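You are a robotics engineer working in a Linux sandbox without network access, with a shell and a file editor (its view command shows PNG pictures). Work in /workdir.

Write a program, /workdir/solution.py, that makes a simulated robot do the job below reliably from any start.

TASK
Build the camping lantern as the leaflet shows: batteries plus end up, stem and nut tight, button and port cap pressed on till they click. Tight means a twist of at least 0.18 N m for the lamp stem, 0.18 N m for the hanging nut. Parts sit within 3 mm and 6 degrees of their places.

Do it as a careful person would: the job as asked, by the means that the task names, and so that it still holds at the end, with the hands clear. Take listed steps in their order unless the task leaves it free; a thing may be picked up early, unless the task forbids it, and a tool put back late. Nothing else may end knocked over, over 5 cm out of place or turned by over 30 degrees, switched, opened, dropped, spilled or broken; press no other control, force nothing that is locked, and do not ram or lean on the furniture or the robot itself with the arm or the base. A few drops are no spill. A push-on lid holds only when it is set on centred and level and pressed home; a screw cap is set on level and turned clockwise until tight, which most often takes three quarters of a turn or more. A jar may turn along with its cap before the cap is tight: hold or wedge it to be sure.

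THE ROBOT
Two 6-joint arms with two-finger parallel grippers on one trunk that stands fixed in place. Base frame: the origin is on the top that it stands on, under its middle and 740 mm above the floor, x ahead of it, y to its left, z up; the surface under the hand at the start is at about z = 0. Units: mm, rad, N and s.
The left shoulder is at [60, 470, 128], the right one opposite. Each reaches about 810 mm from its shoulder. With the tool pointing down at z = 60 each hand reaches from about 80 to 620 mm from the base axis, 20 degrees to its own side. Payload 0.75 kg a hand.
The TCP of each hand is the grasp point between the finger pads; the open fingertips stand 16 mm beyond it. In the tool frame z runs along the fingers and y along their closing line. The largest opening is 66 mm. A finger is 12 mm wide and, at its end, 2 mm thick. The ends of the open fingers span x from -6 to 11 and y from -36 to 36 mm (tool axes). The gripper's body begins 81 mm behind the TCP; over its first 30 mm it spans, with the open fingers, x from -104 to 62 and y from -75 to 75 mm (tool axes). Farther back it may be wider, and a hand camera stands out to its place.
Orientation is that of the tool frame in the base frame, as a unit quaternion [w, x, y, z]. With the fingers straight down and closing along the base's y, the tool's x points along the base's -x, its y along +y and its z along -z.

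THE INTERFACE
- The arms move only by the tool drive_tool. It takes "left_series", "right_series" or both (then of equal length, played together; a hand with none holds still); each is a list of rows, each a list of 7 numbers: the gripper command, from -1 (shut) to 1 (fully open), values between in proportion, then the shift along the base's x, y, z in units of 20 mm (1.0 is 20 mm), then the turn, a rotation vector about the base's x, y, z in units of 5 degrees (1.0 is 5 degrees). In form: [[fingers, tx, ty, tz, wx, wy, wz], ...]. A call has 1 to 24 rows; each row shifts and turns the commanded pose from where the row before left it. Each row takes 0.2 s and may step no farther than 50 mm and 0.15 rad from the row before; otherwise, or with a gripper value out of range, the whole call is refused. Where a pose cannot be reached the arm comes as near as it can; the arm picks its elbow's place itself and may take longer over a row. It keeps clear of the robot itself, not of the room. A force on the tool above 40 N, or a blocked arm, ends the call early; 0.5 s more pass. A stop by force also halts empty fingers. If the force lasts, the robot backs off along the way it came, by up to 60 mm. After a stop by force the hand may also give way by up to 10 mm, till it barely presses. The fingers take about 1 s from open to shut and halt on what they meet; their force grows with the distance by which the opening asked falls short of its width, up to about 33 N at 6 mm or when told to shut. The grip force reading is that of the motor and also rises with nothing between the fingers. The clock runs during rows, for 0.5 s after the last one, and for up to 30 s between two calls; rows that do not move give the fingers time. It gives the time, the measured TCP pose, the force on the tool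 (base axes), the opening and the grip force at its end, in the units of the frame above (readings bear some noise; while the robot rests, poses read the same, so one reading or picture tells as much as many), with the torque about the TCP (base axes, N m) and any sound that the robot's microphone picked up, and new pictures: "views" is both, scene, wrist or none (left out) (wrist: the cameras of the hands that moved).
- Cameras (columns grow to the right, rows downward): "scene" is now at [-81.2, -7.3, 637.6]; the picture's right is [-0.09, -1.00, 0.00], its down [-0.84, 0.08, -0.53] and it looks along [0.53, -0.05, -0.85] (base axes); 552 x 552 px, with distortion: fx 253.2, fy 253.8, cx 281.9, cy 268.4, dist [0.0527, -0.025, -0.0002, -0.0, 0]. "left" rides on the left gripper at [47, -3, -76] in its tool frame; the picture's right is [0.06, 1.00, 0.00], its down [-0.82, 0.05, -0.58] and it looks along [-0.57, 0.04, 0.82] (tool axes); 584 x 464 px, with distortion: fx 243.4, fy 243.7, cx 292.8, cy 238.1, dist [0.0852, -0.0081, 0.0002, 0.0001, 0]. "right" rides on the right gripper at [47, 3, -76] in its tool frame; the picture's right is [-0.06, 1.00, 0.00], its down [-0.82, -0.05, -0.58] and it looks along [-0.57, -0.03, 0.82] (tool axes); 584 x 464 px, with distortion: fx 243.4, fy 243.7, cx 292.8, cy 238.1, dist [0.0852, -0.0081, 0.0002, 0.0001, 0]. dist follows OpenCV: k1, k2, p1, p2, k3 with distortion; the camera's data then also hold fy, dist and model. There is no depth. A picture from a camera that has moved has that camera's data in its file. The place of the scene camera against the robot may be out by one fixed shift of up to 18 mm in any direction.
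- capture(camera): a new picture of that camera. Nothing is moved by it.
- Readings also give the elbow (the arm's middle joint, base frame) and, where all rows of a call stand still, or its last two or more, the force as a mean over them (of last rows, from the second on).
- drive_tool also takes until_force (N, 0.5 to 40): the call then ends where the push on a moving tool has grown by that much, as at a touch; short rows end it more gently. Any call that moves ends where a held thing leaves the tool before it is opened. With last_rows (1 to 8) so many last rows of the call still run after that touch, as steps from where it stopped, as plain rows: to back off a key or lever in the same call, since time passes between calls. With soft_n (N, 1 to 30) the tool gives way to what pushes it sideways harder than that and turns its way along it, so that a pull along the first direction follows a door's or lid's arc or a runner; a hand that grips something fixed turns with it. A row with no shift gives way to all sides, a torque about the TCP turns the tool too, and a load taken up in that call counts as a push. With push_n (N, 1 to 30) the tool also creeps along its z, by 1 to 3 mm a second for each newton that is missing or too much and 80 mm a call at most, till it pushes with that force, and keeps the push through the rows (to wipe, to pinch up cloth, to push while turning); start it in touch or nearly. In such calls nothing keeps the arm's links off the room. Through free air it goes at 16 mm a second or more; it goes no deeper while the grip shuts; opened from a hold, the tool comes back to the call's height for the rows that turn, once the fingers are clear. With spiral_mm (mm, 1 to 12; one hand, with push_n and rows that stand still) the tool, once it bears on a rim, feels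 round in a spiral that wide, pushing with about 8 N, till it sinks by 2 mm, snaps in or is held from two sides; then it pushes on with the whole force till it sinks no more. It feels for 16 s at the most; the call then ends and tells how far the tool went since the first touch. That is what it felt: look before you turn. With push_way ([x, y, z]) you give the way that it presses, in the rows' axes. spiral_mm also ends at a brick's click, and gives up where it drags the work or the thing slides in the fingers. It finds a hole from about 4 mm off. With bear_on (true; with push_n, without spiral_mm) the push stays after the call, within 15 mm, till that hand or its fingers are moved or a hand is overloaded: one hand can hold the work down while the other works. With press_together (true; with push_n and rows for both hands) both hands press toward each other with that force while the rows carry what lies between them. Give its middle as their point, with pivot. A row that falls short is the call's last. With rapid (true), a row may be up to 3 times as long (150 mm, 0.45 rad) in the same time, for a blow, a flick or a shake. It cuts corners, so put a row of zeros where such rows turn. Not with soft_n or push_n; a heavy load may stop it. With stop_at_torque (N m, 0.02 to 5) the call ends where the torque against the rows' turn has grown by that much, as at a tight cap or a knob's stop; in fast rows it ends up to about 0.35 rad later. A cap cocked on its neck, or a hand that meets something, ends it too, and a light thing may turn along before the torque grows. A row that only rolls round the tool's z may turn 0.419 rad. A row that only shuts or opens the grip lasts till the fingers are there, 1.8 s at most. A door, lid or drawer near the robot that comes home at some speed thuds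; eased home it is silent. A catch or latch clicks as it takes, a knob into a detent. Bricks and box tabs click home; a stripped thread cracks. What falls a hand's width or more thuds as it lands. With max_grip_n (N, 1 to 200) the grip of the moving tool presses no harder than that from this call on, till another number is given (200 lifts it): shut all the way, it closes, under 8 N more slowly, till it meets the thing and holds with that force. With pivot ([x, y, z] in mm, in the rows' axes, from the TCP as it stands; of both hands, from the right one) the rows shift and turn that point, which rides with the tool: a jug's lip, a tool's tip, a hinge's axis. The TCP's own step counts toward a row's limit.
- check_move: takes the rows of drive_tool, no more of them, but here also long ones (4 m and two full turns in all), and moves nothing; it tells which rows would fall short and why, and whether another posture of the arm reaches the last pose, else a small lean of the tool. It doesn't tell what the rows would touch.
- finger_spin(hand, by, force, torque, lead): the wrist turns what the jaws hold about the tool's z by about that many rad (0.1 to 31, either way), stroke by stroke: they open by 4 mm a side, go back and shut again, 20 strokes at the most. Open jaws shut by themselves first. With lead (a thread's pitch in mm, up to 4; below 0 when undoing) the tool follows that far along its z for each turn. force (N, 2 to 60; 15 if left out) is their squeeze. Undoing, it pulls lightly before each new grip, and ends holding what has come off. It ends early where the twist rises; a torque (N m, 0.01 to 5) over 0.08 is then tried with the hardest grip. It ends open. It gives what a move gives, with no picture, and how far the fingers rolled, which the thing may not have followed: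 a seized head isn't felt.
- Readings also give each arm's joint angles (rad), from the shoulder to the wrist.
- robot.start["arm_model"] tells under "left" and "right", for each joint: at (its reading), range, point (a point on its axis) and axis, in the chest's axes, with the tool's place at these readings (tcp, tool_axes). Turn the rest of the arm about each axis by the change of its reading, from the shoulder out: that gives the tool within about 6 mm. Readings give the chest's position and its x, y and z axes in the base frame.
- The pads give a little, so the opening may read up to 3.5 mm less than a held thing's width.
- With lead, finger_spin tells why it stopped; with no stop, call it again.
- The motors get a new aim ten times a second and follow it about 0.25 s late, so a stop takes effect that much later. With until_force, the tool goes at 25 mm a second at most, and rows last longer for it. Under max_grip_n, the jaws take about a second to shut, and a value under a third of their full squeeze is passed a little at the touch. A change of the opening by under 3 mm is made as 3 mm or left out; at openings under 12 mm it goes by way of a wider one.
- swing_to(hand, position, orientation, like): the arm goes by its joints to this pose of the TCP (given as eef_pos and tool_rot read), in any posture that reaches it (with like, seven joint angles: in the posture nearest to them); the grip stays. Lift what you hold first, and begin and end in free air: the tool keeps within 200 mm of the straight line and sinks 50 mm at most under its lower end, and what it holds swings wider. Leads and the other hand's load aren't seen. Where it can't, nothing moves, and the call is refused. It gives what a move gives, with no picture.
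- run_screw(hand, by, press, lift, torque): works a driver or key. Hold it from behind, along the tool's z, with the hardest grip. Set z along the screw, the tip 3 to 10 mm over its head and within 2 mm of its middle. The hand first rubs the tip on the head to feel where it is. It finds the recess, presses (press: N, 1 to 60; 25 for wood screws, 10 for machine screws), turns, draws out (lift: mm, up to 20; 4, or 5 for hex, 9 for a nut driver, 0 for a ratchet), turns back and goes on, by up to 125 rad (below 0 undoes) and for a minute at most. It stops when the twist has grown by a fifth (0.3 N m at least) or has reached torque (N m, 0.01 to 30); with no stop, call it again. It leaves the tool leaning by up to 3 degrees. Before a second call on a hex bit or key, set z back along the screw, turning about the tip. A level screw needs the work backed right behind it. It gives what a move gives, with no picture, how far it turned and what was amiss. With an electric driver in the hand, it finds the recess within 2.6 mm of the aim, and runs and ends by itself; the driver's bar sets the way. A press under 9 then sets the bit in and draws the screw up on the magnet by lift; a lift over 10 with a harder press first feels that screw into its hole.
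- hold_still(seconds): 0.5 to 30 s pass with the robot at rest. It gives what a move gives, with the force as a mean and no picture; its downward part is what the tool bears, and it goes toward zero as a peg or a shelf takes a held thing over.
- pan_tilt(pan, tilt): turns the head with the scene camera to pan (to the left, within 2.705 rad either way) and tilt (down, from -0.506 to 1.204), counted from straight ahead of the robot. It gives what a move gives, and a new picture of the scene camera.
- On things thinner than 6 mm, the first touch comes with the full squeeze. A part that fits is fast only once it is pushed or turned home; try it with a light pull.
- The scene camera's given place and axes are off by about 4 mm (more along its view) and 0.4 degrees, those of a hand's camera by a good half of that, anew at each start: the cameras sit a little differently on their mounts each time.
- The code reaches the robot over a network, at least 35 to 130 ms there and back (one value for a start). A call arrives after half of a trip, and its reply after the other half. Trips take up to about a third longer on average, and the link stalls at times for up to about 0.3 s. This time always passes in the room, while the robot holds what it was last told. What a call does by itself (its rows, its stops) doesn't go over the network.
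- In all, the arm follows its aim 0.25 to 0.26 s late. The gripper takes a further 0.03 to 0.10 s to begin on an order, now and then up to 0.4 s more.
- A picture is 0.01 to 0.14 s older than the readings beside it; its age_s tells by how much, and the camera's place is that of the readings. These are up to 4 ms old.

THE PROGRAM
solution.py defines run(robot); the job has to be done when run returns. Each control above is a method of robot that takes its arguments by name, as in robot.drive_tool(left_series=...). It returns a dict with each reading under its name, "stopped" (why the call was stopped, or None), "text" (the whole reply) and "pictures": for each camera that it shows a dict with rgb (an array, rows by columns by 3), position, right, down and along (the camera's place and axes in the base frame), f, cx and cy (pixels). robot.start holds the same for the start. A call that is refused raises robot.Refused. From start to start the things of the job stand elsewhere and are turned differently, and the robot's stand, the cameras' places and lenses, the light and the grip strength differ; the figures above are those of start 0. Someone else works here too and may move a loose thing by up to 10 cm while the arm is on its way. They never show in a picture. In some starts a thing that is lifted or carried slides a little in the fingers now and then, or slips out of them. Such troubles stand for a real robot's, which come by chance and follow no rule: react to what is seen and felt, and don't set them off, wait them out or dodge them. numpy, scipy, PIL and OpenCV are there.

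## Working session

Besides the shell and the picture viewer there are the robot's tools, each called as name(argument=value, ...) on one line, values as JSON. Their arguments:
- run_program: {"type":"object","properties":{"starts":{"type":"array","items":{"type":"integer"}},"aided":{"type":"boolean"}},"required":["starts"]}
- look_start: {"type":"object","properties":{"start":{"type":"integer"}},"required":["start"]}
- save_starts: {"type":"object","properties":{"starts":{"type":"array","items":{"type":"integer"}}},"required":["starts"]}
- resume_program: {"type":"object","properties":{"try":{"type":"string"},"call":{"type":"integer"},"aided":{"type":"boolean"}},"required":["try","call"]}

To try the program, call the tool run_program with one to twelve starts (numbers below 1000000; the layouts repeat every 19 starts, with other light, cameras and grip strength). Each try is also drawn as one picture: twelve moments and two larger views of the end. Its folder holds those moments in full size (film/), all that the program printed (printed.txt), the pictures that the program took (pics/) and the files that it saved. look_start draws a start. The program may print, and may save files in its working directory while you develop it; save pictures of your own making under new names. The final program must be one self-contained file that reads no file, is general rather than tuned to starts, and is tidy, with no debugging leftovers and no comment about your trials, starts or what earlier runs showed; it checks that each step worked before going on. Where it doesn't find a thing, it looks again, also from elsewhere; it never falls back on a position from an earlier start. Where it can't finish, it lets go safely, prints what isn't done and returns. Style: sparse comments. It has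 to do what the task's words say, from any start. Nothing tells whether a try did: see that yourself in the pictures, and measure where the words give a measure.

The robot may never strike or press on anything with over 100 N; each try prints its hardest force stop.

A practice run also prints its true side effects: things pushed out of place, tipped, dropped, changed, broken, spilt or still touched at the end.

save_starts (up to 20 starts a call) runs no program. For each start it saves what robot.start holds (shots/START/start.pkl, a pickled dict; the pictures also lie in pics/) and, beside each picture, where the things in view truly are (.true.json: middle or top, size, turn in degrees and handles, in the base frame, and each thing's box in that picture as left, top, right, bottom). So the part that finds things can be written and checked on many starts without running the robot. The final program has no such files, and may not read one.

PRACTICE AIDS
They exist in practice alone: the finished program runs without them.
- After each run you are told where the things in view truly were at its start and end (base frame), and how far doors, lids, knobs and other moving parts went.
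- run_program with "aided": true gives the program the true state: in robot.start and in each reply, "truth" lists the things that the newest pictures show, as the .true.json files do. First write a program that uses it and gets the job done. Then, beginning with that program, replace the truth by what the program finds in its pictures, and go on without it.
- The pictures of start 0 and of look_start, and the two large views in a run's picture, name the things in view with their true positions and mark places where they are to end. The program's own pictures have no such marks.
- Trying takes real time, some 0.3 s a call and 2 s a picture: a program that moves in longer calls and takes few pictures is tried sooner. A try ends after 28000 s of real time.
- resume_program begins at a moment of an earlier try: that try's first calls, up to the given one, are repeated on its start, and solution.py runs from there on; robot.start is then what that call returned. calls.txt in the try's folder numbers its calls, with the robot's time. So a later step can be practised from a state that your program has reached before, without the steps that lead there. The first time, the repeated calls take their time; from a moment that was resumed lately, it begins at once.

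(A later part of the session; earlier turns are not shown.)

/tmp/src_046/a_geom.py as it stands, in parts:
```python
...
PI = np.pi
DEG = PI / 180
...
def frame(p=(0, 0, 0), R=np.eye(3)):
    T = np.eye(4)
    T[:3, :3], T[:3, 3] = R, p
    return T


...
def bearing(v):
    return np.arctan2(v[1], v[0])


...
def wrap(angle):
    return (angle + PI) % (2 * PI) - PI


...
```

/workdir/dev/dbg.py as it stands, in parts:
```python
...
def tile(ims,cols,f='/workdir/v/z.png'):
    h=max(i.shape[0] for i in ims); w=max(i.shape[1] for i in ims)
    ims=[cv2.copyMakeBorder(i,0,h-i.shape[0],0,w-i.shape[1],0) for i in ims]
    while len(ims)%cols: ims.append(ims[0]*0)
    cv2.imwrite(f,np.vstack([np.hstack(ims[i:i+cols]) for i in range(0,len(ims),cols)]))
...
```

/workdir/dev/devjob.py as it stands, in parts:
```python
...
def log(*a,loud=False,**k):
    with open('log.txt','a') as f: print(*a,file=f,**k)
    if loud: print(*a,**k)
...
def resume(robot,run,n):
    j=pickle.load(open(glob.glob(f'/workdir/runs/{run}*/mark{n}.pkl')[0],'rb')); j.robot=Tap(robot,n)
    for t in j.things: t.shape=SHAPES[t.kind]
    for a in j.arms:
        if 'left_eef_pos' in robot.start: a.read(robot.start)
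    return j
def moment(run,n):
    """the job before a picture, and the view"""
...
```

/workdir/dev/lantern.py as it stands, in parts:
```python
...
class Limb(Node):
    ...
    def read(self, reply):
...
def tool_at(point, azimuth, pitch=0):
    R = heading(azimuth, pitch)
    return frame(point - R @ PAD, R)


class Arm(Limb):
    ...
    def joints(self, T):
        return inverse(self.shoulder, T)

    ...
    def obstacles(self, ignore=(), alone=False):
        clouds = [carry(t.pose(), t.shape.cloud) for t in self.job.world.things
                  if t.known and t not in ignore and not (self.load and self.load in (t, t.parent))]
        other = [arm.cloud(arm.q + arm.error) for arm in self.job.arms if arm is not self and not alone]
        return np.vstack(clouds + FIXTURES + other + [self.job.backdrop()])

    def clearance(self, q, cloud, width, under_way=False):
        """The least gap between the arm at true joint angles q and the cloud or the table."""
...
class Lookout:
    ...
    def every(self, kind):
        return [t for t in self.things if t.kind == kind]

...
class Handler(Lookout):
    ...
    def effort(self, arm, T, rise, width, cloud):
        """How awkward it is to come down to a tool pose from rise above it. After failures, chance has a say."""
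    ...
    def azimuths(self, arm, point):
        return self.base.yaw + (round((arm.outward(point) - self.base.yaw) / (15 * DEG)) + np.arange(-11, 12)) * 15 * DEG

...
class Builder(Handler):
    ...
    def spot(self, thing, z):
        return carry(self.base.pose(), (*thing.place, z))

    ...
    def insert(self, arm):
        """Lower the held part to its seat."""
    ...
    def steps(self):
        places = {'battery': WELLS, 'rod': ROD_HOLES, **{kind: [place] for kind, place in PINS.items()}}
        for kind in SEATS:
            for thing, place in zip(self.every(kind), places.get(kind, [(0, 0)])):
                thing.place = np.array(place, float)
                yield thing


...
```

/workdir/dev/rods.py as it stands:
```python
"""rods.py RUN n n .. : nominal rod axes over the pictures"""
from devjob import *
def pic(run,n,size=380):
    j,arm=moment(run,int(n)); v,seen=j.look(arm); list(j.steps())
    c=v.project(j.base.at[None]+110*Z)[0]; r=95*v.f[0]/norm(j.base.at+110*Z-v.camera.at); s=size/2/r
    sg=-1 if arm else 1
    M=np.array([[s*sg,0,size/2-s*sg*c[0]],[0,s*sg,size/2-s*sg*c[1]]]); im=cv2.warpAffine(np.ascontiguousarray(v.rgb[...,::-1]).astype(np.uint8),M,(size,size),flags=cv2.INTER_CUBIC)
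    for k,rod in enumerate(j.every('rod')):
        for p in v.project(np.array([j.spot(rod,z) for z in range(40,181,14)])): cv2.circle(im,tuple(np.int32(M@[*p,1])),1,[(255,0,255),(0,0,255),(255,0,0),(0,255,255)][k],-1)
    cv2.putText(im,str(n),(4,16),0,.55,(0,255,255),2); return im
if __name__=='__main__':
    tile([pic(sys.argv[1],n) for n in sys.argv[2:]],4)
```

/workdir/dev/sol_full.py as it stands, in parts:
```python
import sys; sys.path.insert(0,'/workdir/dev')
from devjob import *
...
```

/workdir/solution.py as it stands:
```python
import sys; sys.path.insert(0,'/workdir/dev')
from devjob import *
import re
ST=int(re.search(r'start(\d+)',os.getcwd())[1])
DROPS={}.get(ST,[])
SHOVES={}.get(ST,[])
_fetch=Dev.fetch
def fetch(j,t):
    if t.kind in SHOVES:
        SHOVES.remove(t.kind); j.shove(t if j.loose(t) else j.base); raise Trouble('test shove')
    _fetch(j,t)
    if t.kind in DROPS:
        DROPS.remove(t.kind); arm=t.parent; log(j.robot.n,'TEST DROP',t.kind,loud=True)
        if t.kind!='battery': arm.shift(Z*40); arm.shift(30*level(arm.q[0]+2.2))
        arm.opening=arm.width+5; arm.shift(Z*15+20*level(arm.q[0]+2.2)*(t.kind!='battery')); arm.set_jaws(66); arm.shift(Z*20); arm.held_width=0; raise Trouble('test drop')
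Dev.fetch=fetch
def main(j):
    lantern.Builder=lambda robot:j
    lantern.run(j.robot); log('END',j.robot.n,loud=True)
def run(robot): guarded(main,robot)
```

```bash
cd /workdir && cat src/c_vision.py && for r in 045_start119 045_start120 045_start124 046_start126; do echo $r; grep -a "look [lr]" runs/$r/log.txt | tail -12 | cut -c1-70 | head -6; done
```

```text
# ---------------------------------------------------------------- pictures

def ramp(value, zero, one):
    return np.clip((value - zero) / (one - zero), 0, 1)


class View:
    """A picture with the camera that took it. Colours are judged against the wood of the table."""

    def __init__(self, picture, camera):
        self.camera, self.signed = camera, False
        self.f = np.array([picture['f'], picture.get('fy', picture['f'])])
        self.centre = np.array([picture['cx'], picture['cy']])
        self.dist = np.array(picture.get('dist', np.zeros(5)), float)
        self.rgb = cv2.GaussianBlur(picture['rgb'].astype(np.float32), (0, 0), 0.6)
        self.range = np.zeros(self.rgb.shape[:2], np.float32)  # how far the sight is free
        self.range[3:-3, 3:-3] = np.inf
        light = np.log(self.rgb + 8)
        warmth, tint = light[..., 0] - light[..., 2], light[..., 0] - light[..., 1]
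        wood = (abs(warmth - 0.55) < 0.2) & (abs(tint - 0.22) < 0.1) & (self.rgb[..., 0] > 80)
        if wood.mean() > 0.04:
            camera.wood = np.median(self.rgb[wood], 0)
        r, g, b = cv2.split(self.rgb * (WOOD / camera.wood).astype(np.float32))
        self.feature = cv2.merge([(r + g + b) / 3, 1.3 * (r - g), 1.3 * ((r + g) / 2 - b)])
        self.slope = [cv2.Sobel(self.feature, -1, 1 - i, i) / 8 for i in (0, 1)]
        blue, green = np.log((b + 8) / (r + 8)), np.log((g + 8) / (r + 8))
        bright = np.maximum(np.maximum(r, g), b)
        lit = ramp(bright, 25, 45)
        plain = lit * ramp(green, 0.2, 0.1) * ramp(blue, 0.35, 0.2)
        self.colour = {
            'green': lit * ramp(green, 0.1, 0.3) * ramp(green - blue, 0.1, 0.3),
            'blue': lit * ramp(blue, 0.2, 0.5) * ramp(blue - green, 0.05, 0.2),
            'red': lit * ramp(green, -0.4, -0.6),
            'yellow': ramp(bright, 50, 80) * ramp(green - blue, 0.7, 1.0),
            'brown': lit * ramp(blue, -0.72, -0.88) * ramp(green, -0.75, -0.6),
            'wood': lit * ramp(abs(blue + 0.58), 0.25, 0.15) * ramp(abs(green + 0.22), 0.15, 0.08),
            'black': ramp(bright, 100, 60) * ramp(green, 0.3, 0.15),
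            'grey': plain * ramp(blue, -0.35, -0.2),
            'white': plain * ramp(blue, -0.48, -0.36) * ramp(bright, 70, 110)}
        wood = self.colour['wood'] * ramp(blue, -0.42, -0.52) + 1e-4
        usual = cv2.blur(wood * blue.clip(-0.75, -0.5), (121, 121)) / cv2.blur(wood, (121, 121))
        self.colour['pale'] = plain * ramp(blue - usual, 0.04, 0.12) * ramp(blue, -0.1, -0.25)
        self.haze = np.log((np.minimum(np.minimum(r, g), b) + 20) / (bright + 20))

    def glassy(self):
        """The same view, in which edges are those of the haze that glass lays over what is behind it."""
        view = copy.copy(self)
        view.feature, view.signed = cv2.merge([300 * self.haze] * 3), True
        view.slope = [cv2.Sobel(view.feature, -1, 1 - i, i) / 8 for i in (0, 1)]
        return view

    def pixels(self, local):
        p = local[..., :2] / np.maximum(local[..., 2:], 1)
        rr = np.minimum((p * p).sum(-1, keepdims=True), 3)
        k1, k2, p1, p2, k3 = self.dist
        p = p * (1 + rr * (k1 + rr * (k2 + rr * k3))) + 2 * p[..., :1] * p[..., 1:] * (p1, p2) \
            + (rr + 2 * p * p) * (p2, p1)
        return p * self.f + self.centre

    def project(self, points):
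        return self.pixels(carry(inv(self.camera.pose()), points))

    def on_plane(self, uv, z):
        """Where the rays through these pixels reach height z; nan if they don't."""
        K = np.array([[self.f[0], 0, self.centre[0]], [0, self.f[1], self.centre[1]], [0, 0, 1]])
        p = cv2.undistortPoints(np.array(uv, float).reshape(-1, 1, 2), K, self.dist)[:, 0]
        T = self.camera.pose()
        d = np.c_[p, np.ones(len(p))] @ T[:3, :3].T
        s = (z - T[2, 3]) / d[:, 2:]
        return T[:3, 3] + d * np.where(s > 0, s, np.nan)

    def sample(self, image, uv):
        uv = np.atleast_2d(uv).astype(np.float32)
        uv = uv if uv.ndim == 3 else uv[None]
        return cv2.remap(image, uv[..., 0], uv[..., 1], cv2.INTER_LINEAR, borderMode=cv2.BORDER_CONSTANT)

    def shows(self, points):
        local = carry(inv(self.camera.pose()), points)
        u, v = self.pixels(local).round().astype(int).clip(0, np.array(self.range.shape[::-1]) - 1).T
        return (local[:, 2] > 15) & (norm(local[:, :2], axis=1) < 1.6 * local[:, 2]) & (local[:, 2] < self.range[v, u])

    def cover(self, points, grow):
        """Rule out what lies in or behind the hull of these points."""
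        local = carry(inv(self.camera.pose()), points)
        if len(ahead := local[local[:, 2] > 5]) > 2:
            hull = cv2.convexHull(self.pixels(ahead).clip(-3000, 3000).round().astype(np.int32))
            limit, depth = np.full_like(self.range, np.inf), local[:, 2].min() - 15
            cv2.fillConvexPoly(limit, hull, depth)
            self.range = np.minimum(self.range, cv2.polylines(limit, [hull], True, depth, 2 * grow + 1))

    def trace(self, points, tangents):
        """Pixels and pixel normals of a curve."""
        uv = self.project(points)
        d = unit(self.project(points + 0.1 * tangents) - uv)
        return uv, d[..., ::-1] * (1, -1)

    def motion(self, points, normals):
        """How far each point's pixel moves along its normal for a twist of the points."""
        T = self.camera.pose()
        local = carry(inv(T), points)
        uv = self.pixels(local)
        d = np.array([((self.pixels(local + 0.01 * a) - uv) * normals).sum(1) for a in T[:3, :3]]).T / 0.01
        return np.c_[d, np.cross(points, d)]

    def contrast(self, step):
        return step[..., 0] if self.signed else norm(step, axis=2)

    def edges(self, uv, normals, reach, from_dark=False):
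        """The best edge within reach along each normal, and a weight for it."""
        offsets = np.arange(-reach - 1.5, reach + 1.6, 0.5)
        line = uv[:, None] + normals[:, None] * offsets[:, None]
        along = normals[:, None, ::-1] * (1.2, -1.2)
        f = sum(self.sample(self.feature, line + k * along) for k in (-1, 0, 1)) / 3
        step = (f[:, 4:] - f[:, :-4]) / 2
        g = step[..., 0] * (f[:, :-4, 0] < 80) if from_dark else self.contrast(step)
        mid, offsets = g[:, 1:-1].clip(0), offsets[3:-3]
        merit = (mid >= g[:, :-2]) * (mid > g[:, 2:]) * mid / (mid + 15) * np.exp(-0.8 * (offsets / reach) ** 2)
        i, j = np.arange(len(uv)), merit.argmax(1)
        a, b, c = g[i, j], g[i, j + 1], g[i, j + 2]
        found = offsets[j] + 0.25 * np.clip((a - c) / np.minimum(a - 2 * b + c, -1e-6), -1, 1)
        return uv + normals * found[:, None], (merit.max(1) > 0) * b * b / (b * b + 36)

    def sharpness(self, uv, normals):
        """For each column of pixels, how well the picture's edges run across these normals."""
        nu, nv = normals[..., :1], normals[..., 1:]
        gu, gv = (self.sample(s, uv) for s in self.slope)
        across, along = gu * nu + gv * nv, gu * nv - gv * nu
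        sharp = np.maximum(self.contrast(across) - abs(self.contrast(along)), 0)
        return (sharp / (sharp + 5)).mean(0)

    def rod_end(self, tops, foot):
        """For each of these places, how well it shows the grey end of a rod that rises from foot, and the sides below."""
        axes, (rim, tangents) = unit(tops - foot), circle(2.95, -1.2, n=16)
        side = 2.95 * unit(np.cross(axes, tops - self.camera.at))
        sides = np.array([tops + sign * side - depth * axes for sign in (-1, 1) for depth in range(3, 36, 4)])
        grey = self.sample(self.colour['grey'], self.project(tops + hoops((2.3, -0.5), (1, 0))[:, None])).mean(0)
        return self.sharpness(*self.trace(tops + rim[:, None], tangents[:, None])) + grey / 2, self.sharpness(*self.trace(sides, axes))

    def match(self, uv, normals, skin, reach, stride):
        """The shift of an outline and its coloured points that suits the picture best, and its score."""
        best = np.zeros(2)
        uv, normals = uv[::1 + len(uv) // 120], normals[::1 + len(uv) // 120]
        for reach, stride in ((reach, stride), (stride, 0.5)):
            steps = np.arange(-(reach // stride), reach // stride + 1) * stride
            shifts = best + grid(steps, steps, [0])[:, :2]
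            score = self.sharpness(uv[:, None] + shifts, normals[:, None])
            if skin:
                colours = np.vstack([self.sample(self.colour[name], p[:, None] + shifts) for name, p in skin.items()])
                score += (colours.mean(0) - score) * min(len(colours) / 30, 0.5)
            best = shifts[score.argmax()]
        return best, score.max()


WOOD = np.array([165.0, 131, 88])


045_start119
  1371 look r  
  1372 look l base:0.89 hood:0.83 cove:0.48 
  1380 look l hood:0.83 
  1381 look r hood:0.91 
[-154.6 -0.01 z249.7]  1390 look l hood:0.80 !nut
[143.0 0.03 z237.9][-154.5 0.01 z235.2]  1400 look l hood:0.78 !nut
045_start120
  1367 look r hood:0.80 
  1368 look l base:0.82 hood:0.88 !cove:0.00 
  1373 look r hood:0.85 
  1374 look l hood:0.85 
[-154.3 0.03 z246.9]  1384 look r hood:0.80 !nut
[142.9 0.02 z238.1][-154.3 0.01 z235.6]  1394 look r base:0.93 hood:0.
045_start124
  1370 look r !hood:0.00 
  1371 look l hood:0.90 
  1378 look l base:0.97 leaf:0.94 hood:0.81 
  1379 look r hood:0.83 
[-154.7 -0.02 z250.0]  1388 look l leaf:0.95 hood:0.84 !nut
[142.2 0.03 z238.5][-154.0 -0.07 z236.5]  1397 look l leaf:0.95 hood:0
046_start126
  1108 look r hood:0.74 
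  1109 look l hood:0.88 
  1116 look l leaf:0.93 hood:0.80 !nut
  1117 look r hood:0.88 
[-154.8 0.00 z248.9]  1127 look l leaf:0.94 hood:0.84 !nut
[142.2 0.09 z237.1][-154.3 -0.05 z236.4]  1136 look l leaf:0.94 hood:0
```

```bash
cd /workdir/dev && cat > /tmp/endrods.py <<'E'
import sys; sys.path.insert(0,'/workdir/dev')
from rods import *
import re
ims=[]
for r in sys.argv[1:]:
    for d in sorted(glob.glob('/workdir/runs/'+r)):
        L=open(d+'/log.txt',errors='ignore').read(); i=L.rindex('approach nut'); i=L.rindex('approach nut',0,i)
        n=re.findall(r'(\d+) look [lr]',L[i:])[1]
        im=pic(d.split('/')[-1],n); cv2.putText(im,d[-3:],(300,16),0,.55,(0,255,255),2); ims.append(im)
tile(ims,4)
E
python /tmp/endrods.py '046_*'
```

```text
(no output)
```

View /workdir/v/z.png

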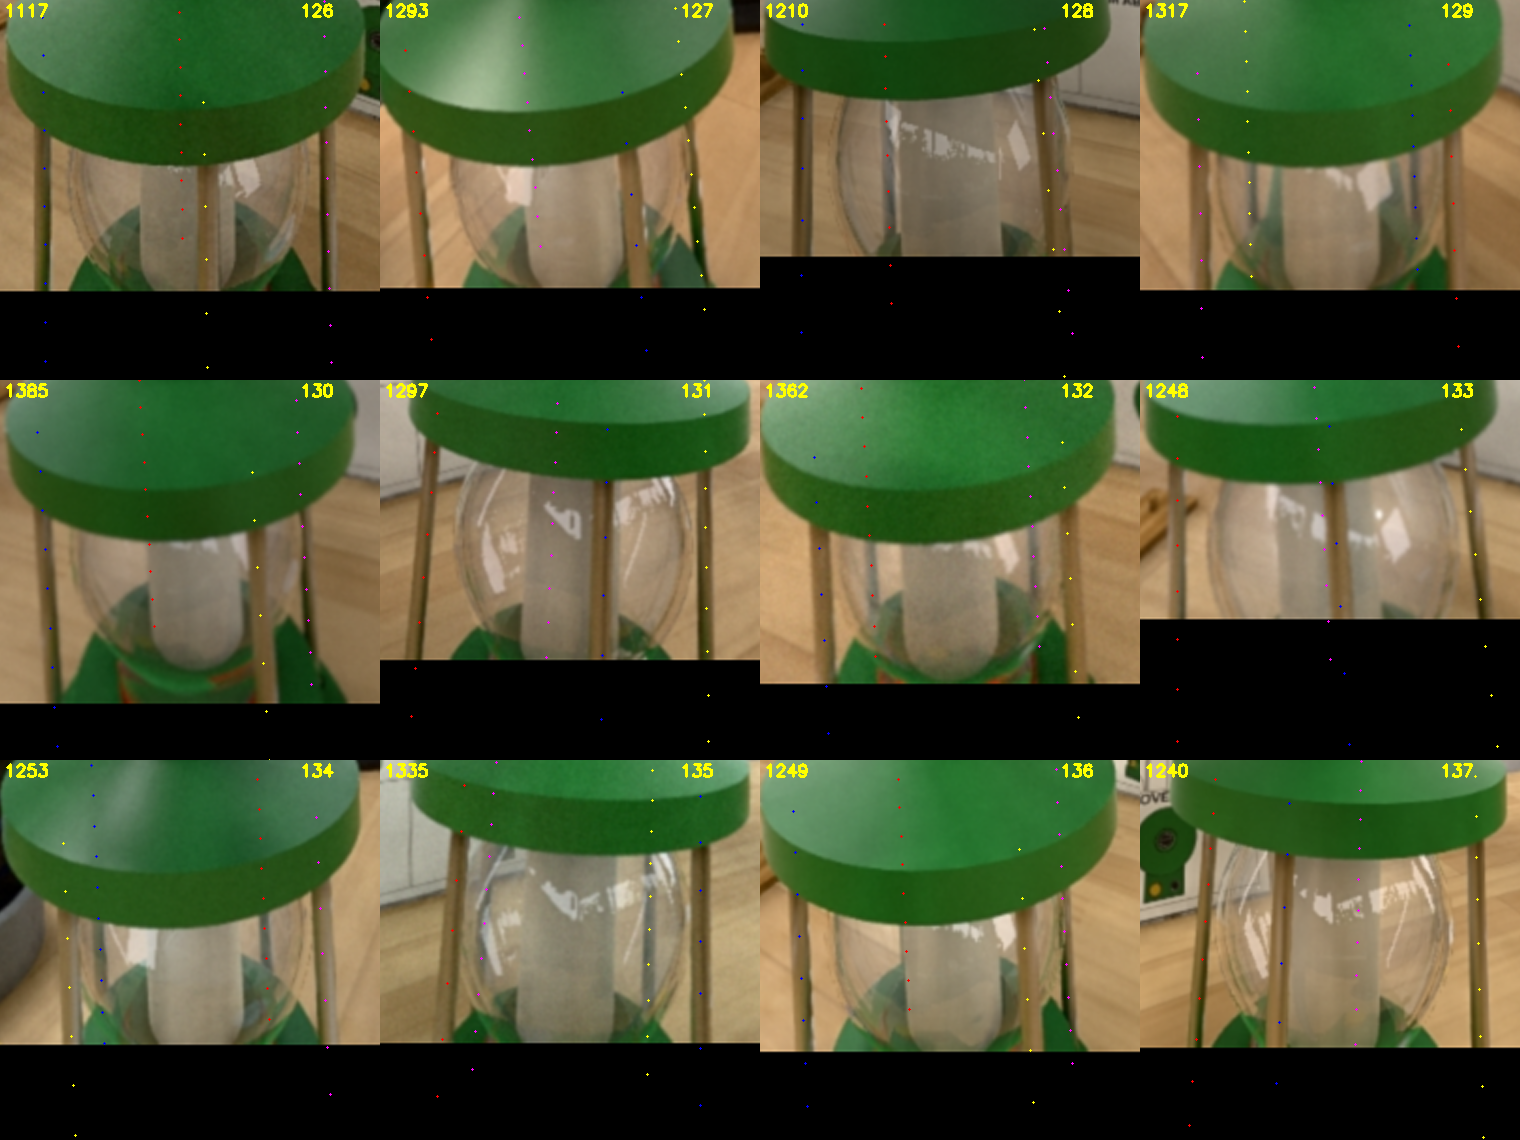

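```bash
cd /workdir && cp dev/lantern.py solution.py && head -40 solution.py
```

```text
"""Builds the camping lantern with two arms, guided by the scene and hand cameras.

One Kalman filter holds the errors of the arms and cameras and the pose of every part; each picture
refines it by fitting the parts' outlines. Lengths are in mm, angles in rad.
"""
import contextlib
import copy
import itertools

import cv2
import numpy as np
from numpy.linalg import inv, norm
from scipy.spatial import ConvexHull, cKDTree
from scipy.spatial.transform import Rotation

X, Y, Z = np.eye(3)
PI = np.pi
DEG = PI / 180


class Trouble(Exception):
    """A step cannot be done as things stand."""


class NoWay(Trouble):
    """An arm finds no free way to a pose."""


# ---------------------------------------------------------------- geometry

def rot(w):
    return cv2.Rodrigues(np.asarray(w, float))[0]


def rotvec(R):
    return Rotation.from_matrix(R).as_rotvec()


def frame(p=(0, 0, 0), R=np.eye(3)):
    T = np.eye(4)
```

run_program(starts=[138,139])

```text
start 138: the program ran to its end; ended at 2481 s after 1447 calls; force stops 0; side effects: none; picture: runs/047_start138/film.png
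truly, at the start (base frame, mm): lantern base middle [386.0, 32.0, 50.0], turned -93.0 degrees; large battery middle [523.0, 226.0, 25.0], turned 53.0 degrees; guard rod middle [419.0, 409.0, 88.0], turned -106.0 degrees; large battery middle [375.0, 475.0, 25.0], turned -31.0 degrees; guard rod middle [460.0, 397.0, 88.0], turned -106.0 degrees; large battery middle [485.0, -87.0, 25.0], turned -37.0 degrees; guard rod middle [501.0, 384.0, 88.0], turned -106.0 degrees; large battery middle [136.0, 250.0, 25.0], turned 24.0 degrees; guard rod middle [543.0, 372.0, 88.0], turned -106.0 degrees; battery cover middle [417.0, 191.0, 23.0], turned 36.0 degrees; diffuser tube middle [223.0, 172.0, 37.0], turned -166.0 degrees; globe seal middle [294.0, -195.0, 4.0], turned -34.0 degrees; lantern globe middle [534.0, -234.0, 50.0], turned -19.0 degrees; reflector disc middle [414.0, -180.0, 12.0], turned -1.0 degrees; lantern hood middle [447.0, -384.0, 20.0], turned 85.0 degrees; lamp stem middle [596.0, 357.0, 76.0], turned -106.0 degrees
truly, at the end (base frame, mm): lantern base middle [226.0, 37.0, 50.0], turned -72.0 degrees; guard rod middle [220.0, -6.0, 100.0], turned 138.0 degrees; guard rod middle [197.0, 67.0, 100.0], turned -126.0 degrees; battery cover middle [244.0, 43.0, 65.0], turned 4.0 degrees; globe seal middle [245.0, 43.0, 74.0], turned 10.0 degrees; lantern globe middle [245.0, 43.0, 128.0], turned 18.0 degrees; lantern hood middle [245.0, 43.0, 192.0], turned 138.0 degrees; hanging nut middle [245.0, 43.0, 234.0], turned -158.0 degrees; dimmer button middle [158.0, 34.0, 51.0], turned 56.0 degrees; port cap middle [170.0, -2.0, 50.0], turned -98.0 degrees; rod holder middle [510.0, 382.0, 18.0], turned -106.0 degrees

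start 139: the program ran to its end; ended at 3112 s after 1818 calls; force stops 0; side effects: none; picture: runs/047_start139/film.png
truly, at the start (base frame, mm): lantern base middle [376.0, -88.0, 50.0], turned 114.0 degrees; large battery middle [130.0, 182.0, 25.0], turned -93.0 degrees; guard rod middle [302.0, 244.0, 88.0], turned -94.0 degrees; large battery middle [276.0, 90.0, 25.0], turned 28.0 degrees; guard rod middle [345.0, 241.0, 88.0], turned -94.0 degrees; large battery middle [202.0, 263.0, 25.0], turned -37.0 degrees; guard rod middle [388.0, 238.0, 88.0], turned -94.0 degrees; large battery middle [465.0, 373.0, 25.0], turned 157.0 degrees; guard rod middle [431.0, 234.0, 88.0], turned -94.0 degrees; battery cover middle [436.0, 96.0, 23.0], turned -116.0 degrees; diffuser tube middle [273.0, 166.0, 37.0], turned 127.0 degrees; globe seal middle [291.0, -285.0, 4.0], turned -79.0 degrees; lantern globe middle [503.0, -266.0, 50.0], turned -102.0 degrees; reflector disc middle [228.0, -409.0, 12.0], turned 86.0 degrees; lantern hood middle [552.0, -445.0, 20.0], turned 58.0 degrees; lamp stem middle [487.0, 230.0, 76.0], turned -94.0 degrees
truly, at the end (base frame, mm): lantern base middle [206.0, -17.0, 50.0], turned 66.0 degrees; guard rod middle [238.0, 11.0, 100.0], turned 172.0 degrees; guard rod middle [207.0, -60.0, 100.0], turned -147.0 degrees; guard rod middle [136.0, -28.0, 100.0], turned 144.0 degrees; guard rod middle [167.0, 42.0, 100.0], turned -144.0 degrees; battery cover middle [187.0, -9.0, 65.0], turned -158.0 degrees; diffuser tube middle [187.0, -10.0, 125.0], turned 52.0 degrees; globe seal middle [187.0, -9.0, 74.0], turned -66.0 degrees; lantern globe middle [187.0, -9.0, 128.0], turned -56.0 degrees; lantern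 hood middle [186.0, -9.0, 192.0], turned 130.0 degrees; lamp stem middle [187.0, -9.0, 156.0], turned -146.0 degrees; hanging nut middle [187.0, -9.0, 234.0], turned 156.0 degrees; rod holder middle [397.0, 237.0, 18.0], turned -95.0 degrees
```

```bash
cd /workdir && sed -n 40,123p src/a_geom.py && cd dev && cat > /tmp/side.py <<'E'
import sys; sys.path.insert(0,'/workdir/dev')
from devjob import *
for d in sorted(glob.glob('/workdir/runs/046_*'))[::2]:
    j,arm=moment(d.split('/')[-1],9999); list(j.steps())
    print(d[-3:],j.base.at.round())
    for rod in j.every('rod'):
        p=j.spot(rod,150); out=bearing(p-j.base.at); W=[]
        for arm in j.arms:
            cloud=arm.obstacles([rod],alone=True)
            for a,pitch in itertools.product(j.azimuths(arm,p),(50,60,70,80,90)):
                for z in (150,140,128,100):
                    T=tool_at(j.spot(rod,z),a,pitch*DEG)@frame(-3*Z); e=j.effort(arm,T,0,24,cloud)
                    if e<np.inf: W.append((round(e,1),arm.name[0],round(wrap(a-out-PI)/DEG),pitch,z,round(arm.clearance(arm.joints(T),cloud,24),1),(arm.joints(T)/DEG).round()[3:5].tolist()))
        print('  ',round(out/DEG),len(W),[tuple(float(x) if isinstance(x,np.floating) else x for x in w) for w in sorted(W)[:2]])
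E
python /tmp/side.py
```

```text
    T = np.eye(4)
    T[:3, :3], T[:3, 3] = R, p
    return T


def upright(x, y, z=0, yaw=0):
    return frame((x, y, z), rot(Z * yaw))


def shifted(T, d):
    return frame(T[:3, 3] + d, T[:3, :3])


def nudge(d):
    return frame(d[:3], rot(d[3:]))


def carry(T, points):
    return np.asarray(points, float) @ T[:3, :3].T + T[:3, 3]


def adjoint(T):
    R = T[:3, :3]
    return np.block([[R, np.cross(T[:3, 3], R.T).T], [np.zeros((3, 3)), R]])


def unit(v):
    return v / (norm(v, axis=-1, keepdims=True) + 1e-9)


def bearing(v):
    return np.arctan2(v[1], v[0])


def level(angle):
    return np.stack([np.cos(angle), np.sin(angle), 0 * angle], -1)


def wrap(angle):
    return (angle + PI) % (2 * PI) - PI


def lean(T):
    return np.arccos(np.clip(T[2, 2], -1, 1))


def heading(azimuth, pitch=0):
    """Tool axes: fingers down, camera looking towards azimuth, fingers swung that way by pitch."""
    return rot(Z * azimuth) @ rot(-Y * pitch) @ np.diag([-1.0, 1, -1])


# ---------------------------------------------------------------- kinematics

FLANGE = np.array([[0, 0, 1.0], [0, 1, 0], [-1, 0, 0]])
UPPER_ARM, CRANK, FOREARM, HAND = 305.94, 0.1974, 300, 200
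JOINT_MIN = np.array([-3.0, -1.75, 0.46, -2.6, 0.2, -2.95])
JOINT_MAX = np.array([3.0, 1.18, 2.8, 2.6, 2.1, 2.95])


def forward(shoulder, q):
    """The tool frame, and the axis and a point of each joint."""
    waist = rot(Z * q[0])
    elbow = shoulder + waist @ rot(Y * (q[1] + CRANK)) @ Z * UPPER_ARM
    fore = waist @ rot(Y * (q[1] + q[2] - PI / 2))
    wrist = elbow + fore[:, 0] * FOREARM
    bent = fore @ rot(X * q[3]) @ rot(Y * q[4])
    tool = frame(wrist + HAND * bent[:, 0], bent @ rot(X * q[5]) @ FLANGE)
    axes = np.array([Z, waist[:, 1], waist[:, 1], fore[:, 0], bent[:, 1], bent[:, 0]])
    return tool, axes, np.array([shoulder, shoulder, elbow, wrist, wrist, wrist])


def inverse(shoulder, T, strict=True):
    """Joint angles for a tool frame; if strict, None outside the comfortable range."""
    w = T[:3, 3] - HAND * T[:3, 2] - shoulder
    d = norm(w)
    rise = np.arccos(np.clip((UPPER_ARM ** 2 + d * d - FOREARM ** 2) / (2 * UPPER_ARM * d), -1, 1))
    bend = np.arccos(np.clip((UPPER_ARM ** 2 + FOREARM ** 2 - d * d) / (2 * UPPER_ARM * FOREARM), -1, 1))
    q = [bearing(w), np.arccos(w[2] / d) - rise - CRANK, PI - bend + CRANK]
    L = (rot(Z * q[0]) @ rot(Y * (q[1] + q[2] - PI / 2))).T @ T[:3, :3] @ FLANGE.T
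    q = np.array(q + [np.arctan2(L[1, 0], -L[2, 0]), np.arccos(np.clip(L[0, 0], -1, 1)),
                      np.arctan2(L[0, 1], L[0, 2])])
    return None if strict and ((q < JOINT_MIN) | (q > JOINT_MAX)).any() else q


126 [250.  41.  -0.]
   -56 60 [(3.4, 'r', 0, 90, 100, 11.6, [95.0, 85.0]), (3.5, 'r', 0, 80, 100, 10.5, [87.0, 78.0])]
   34 51 [(3.4, 'l', 0, 90, 100, 11.9, [-76.0, 107.0]), (3.6, 'l', 0, 80, 100, 10.8, [-69.0, 101.0])]
   124 39 [(3.8, 'l', 0, 70, 100, 9.9, [148.0, 41.0]), (4.1, 'l', 0, 60, 100, 9.4, [133.0, 24.0])]
   -146 48 [(3.4, 'r', 0, 90, 100, 11.6, [-115.0, 75.0]), (3.5, 'r', 0, 50, 100, 9.3, [-64.0, 44.0])]
128 [212.  20.  -0.]
   -25 47 [(3.6, 'r', 0, 90, 100, 11.6, [80.0, 108.0]), (3.7, 'r', 0, 80, 100, 10.5, [72.0, 104.0])]
   65 58 [(3.3, 'l', 0, 90, 100, 11.9, [-101.0, 84.0]), (3.5, 'l', 0, 50, 100, 9.4, [-63.0, 53.0])]
   155 39 [(3.5, 'l', 0, 50, 100, 9.4, [62.0, 55.0]), (3.5, 'l', 0, 80, 100, 10.8, [93.0, 75.0])]
   -115 38 [(4.1, 'r', -15, 90, 100, 8.4, [-136.0, 74.0]), (4.3, 'r', 0, 60, 100, 9.2, [-140.0, 20.0])]
130 [246.  39.   0.]
   -39 53 [(3.5, 'r', 0, 90, 100, 11.6, [84.0, 98.0]), (3.6, 'r', 0, 80, 100, 10.5, [77.0, 93.0])]
   51 61 [(3.3, 'l', 0, 90, 100, 11.9, [-85.0, 94.0]), (3.5, 'l', 0, 80, 100, 10.8, [-79.0, 87.0])]
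   141 58 [(3.4, 'l', 0, 90, 100, 11.9, [123.0, 79.0]), (3.5, 'l', 0, 80, 100, 10.8, [118.0, 65.0])]
   -129 47 [(3.5, 'r', 0, 90, 100, 11.6, [-142.0, 70.0]), (3.6, 'r', 0, 80, 100, 10.5, [-137.0, 55.0])]
132 [245.  40.  -0.]
   -17 22 [(4.5, 'r', -15, 90, 100, 8.4, [84.0, 104.0]), (4.9, 'r', -15, 90, 150, 6.9, [85.0, 104.0])]
   73 58 [(3.5, 'l', 0, 50, 100, 9.4, [-65.0, 50.0]), (3.5, 'l', 0, 90, 100, 11.9, [-105.0, 83.0])]
   163 51 [(3.6, 'l', 0, 50, 100, 9.4, [61.0, 59.0]), (3.7, 'l', 0, 90, 100, 11.9, [95.0, 87.0])]
   -107 34 [(4.4, 'r', 15, 90, 100, 8.4, [147.0, 70.0]), (4.9, 'r', 15, 50, 100, 6.5, [73.0, 21.0])]
134 [200.   2.  -0.]
   3 46 [(4.4, 'l', 15, 90, 100, 8.4, [-78.0, 114.0]), (4.8, 'l', 15, 80, 100, 7.2, [-70.0, 110.0])]
   93 45 [(3.6, 'l', 0, 80, 100, 10.8, [-146.0, 59.0]), (3.7, 'l', 0, 70, 100, 9.9, [-138.0, 41.0])]
   -177 10 [(6.0, 'r', 30, 50, 100, 4.4, [-63.0, 51.0]), (6.7, 'l', 30, 50, 100, 4.4, [41.0, 111.0])]
   -87 39 [(3.5, 'r', 0, 90, 100, 11.6, [140.0, 76.0]), (3.6, 'r', 0, 80, 100, 10.5, [135.0, 60.0])]
136 [215.  24.  -0.]
   -33 53 [(3.5, 'r', 0, 90, 100, 11.6, [82.0, 101.0]), (3.6, 'r', 0, 80, 100, 10.5, [74.0, 96.0])]
   57 60 [(3.3, 'l', 0, 90, 100, 11.9, [-93.0, 88.0]), (3.5, 'l', 0, 80, 100, 10.8, [-87.0, 80.0])]
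   147 52 [(3.4, 'l', 0, 90, 100, 11.9, [109.0, 81.0]), (3.5, 'l', 0, 50, 100, 9.4, [67.0, 46.0])]
   -123 50 [(3.5, 'r', 0, 90, 100, 11.6, [-147.0, 73.0]), (3.6, 'r', 0, 80, 100, 10.5, [-142.0, 56.0])]
```

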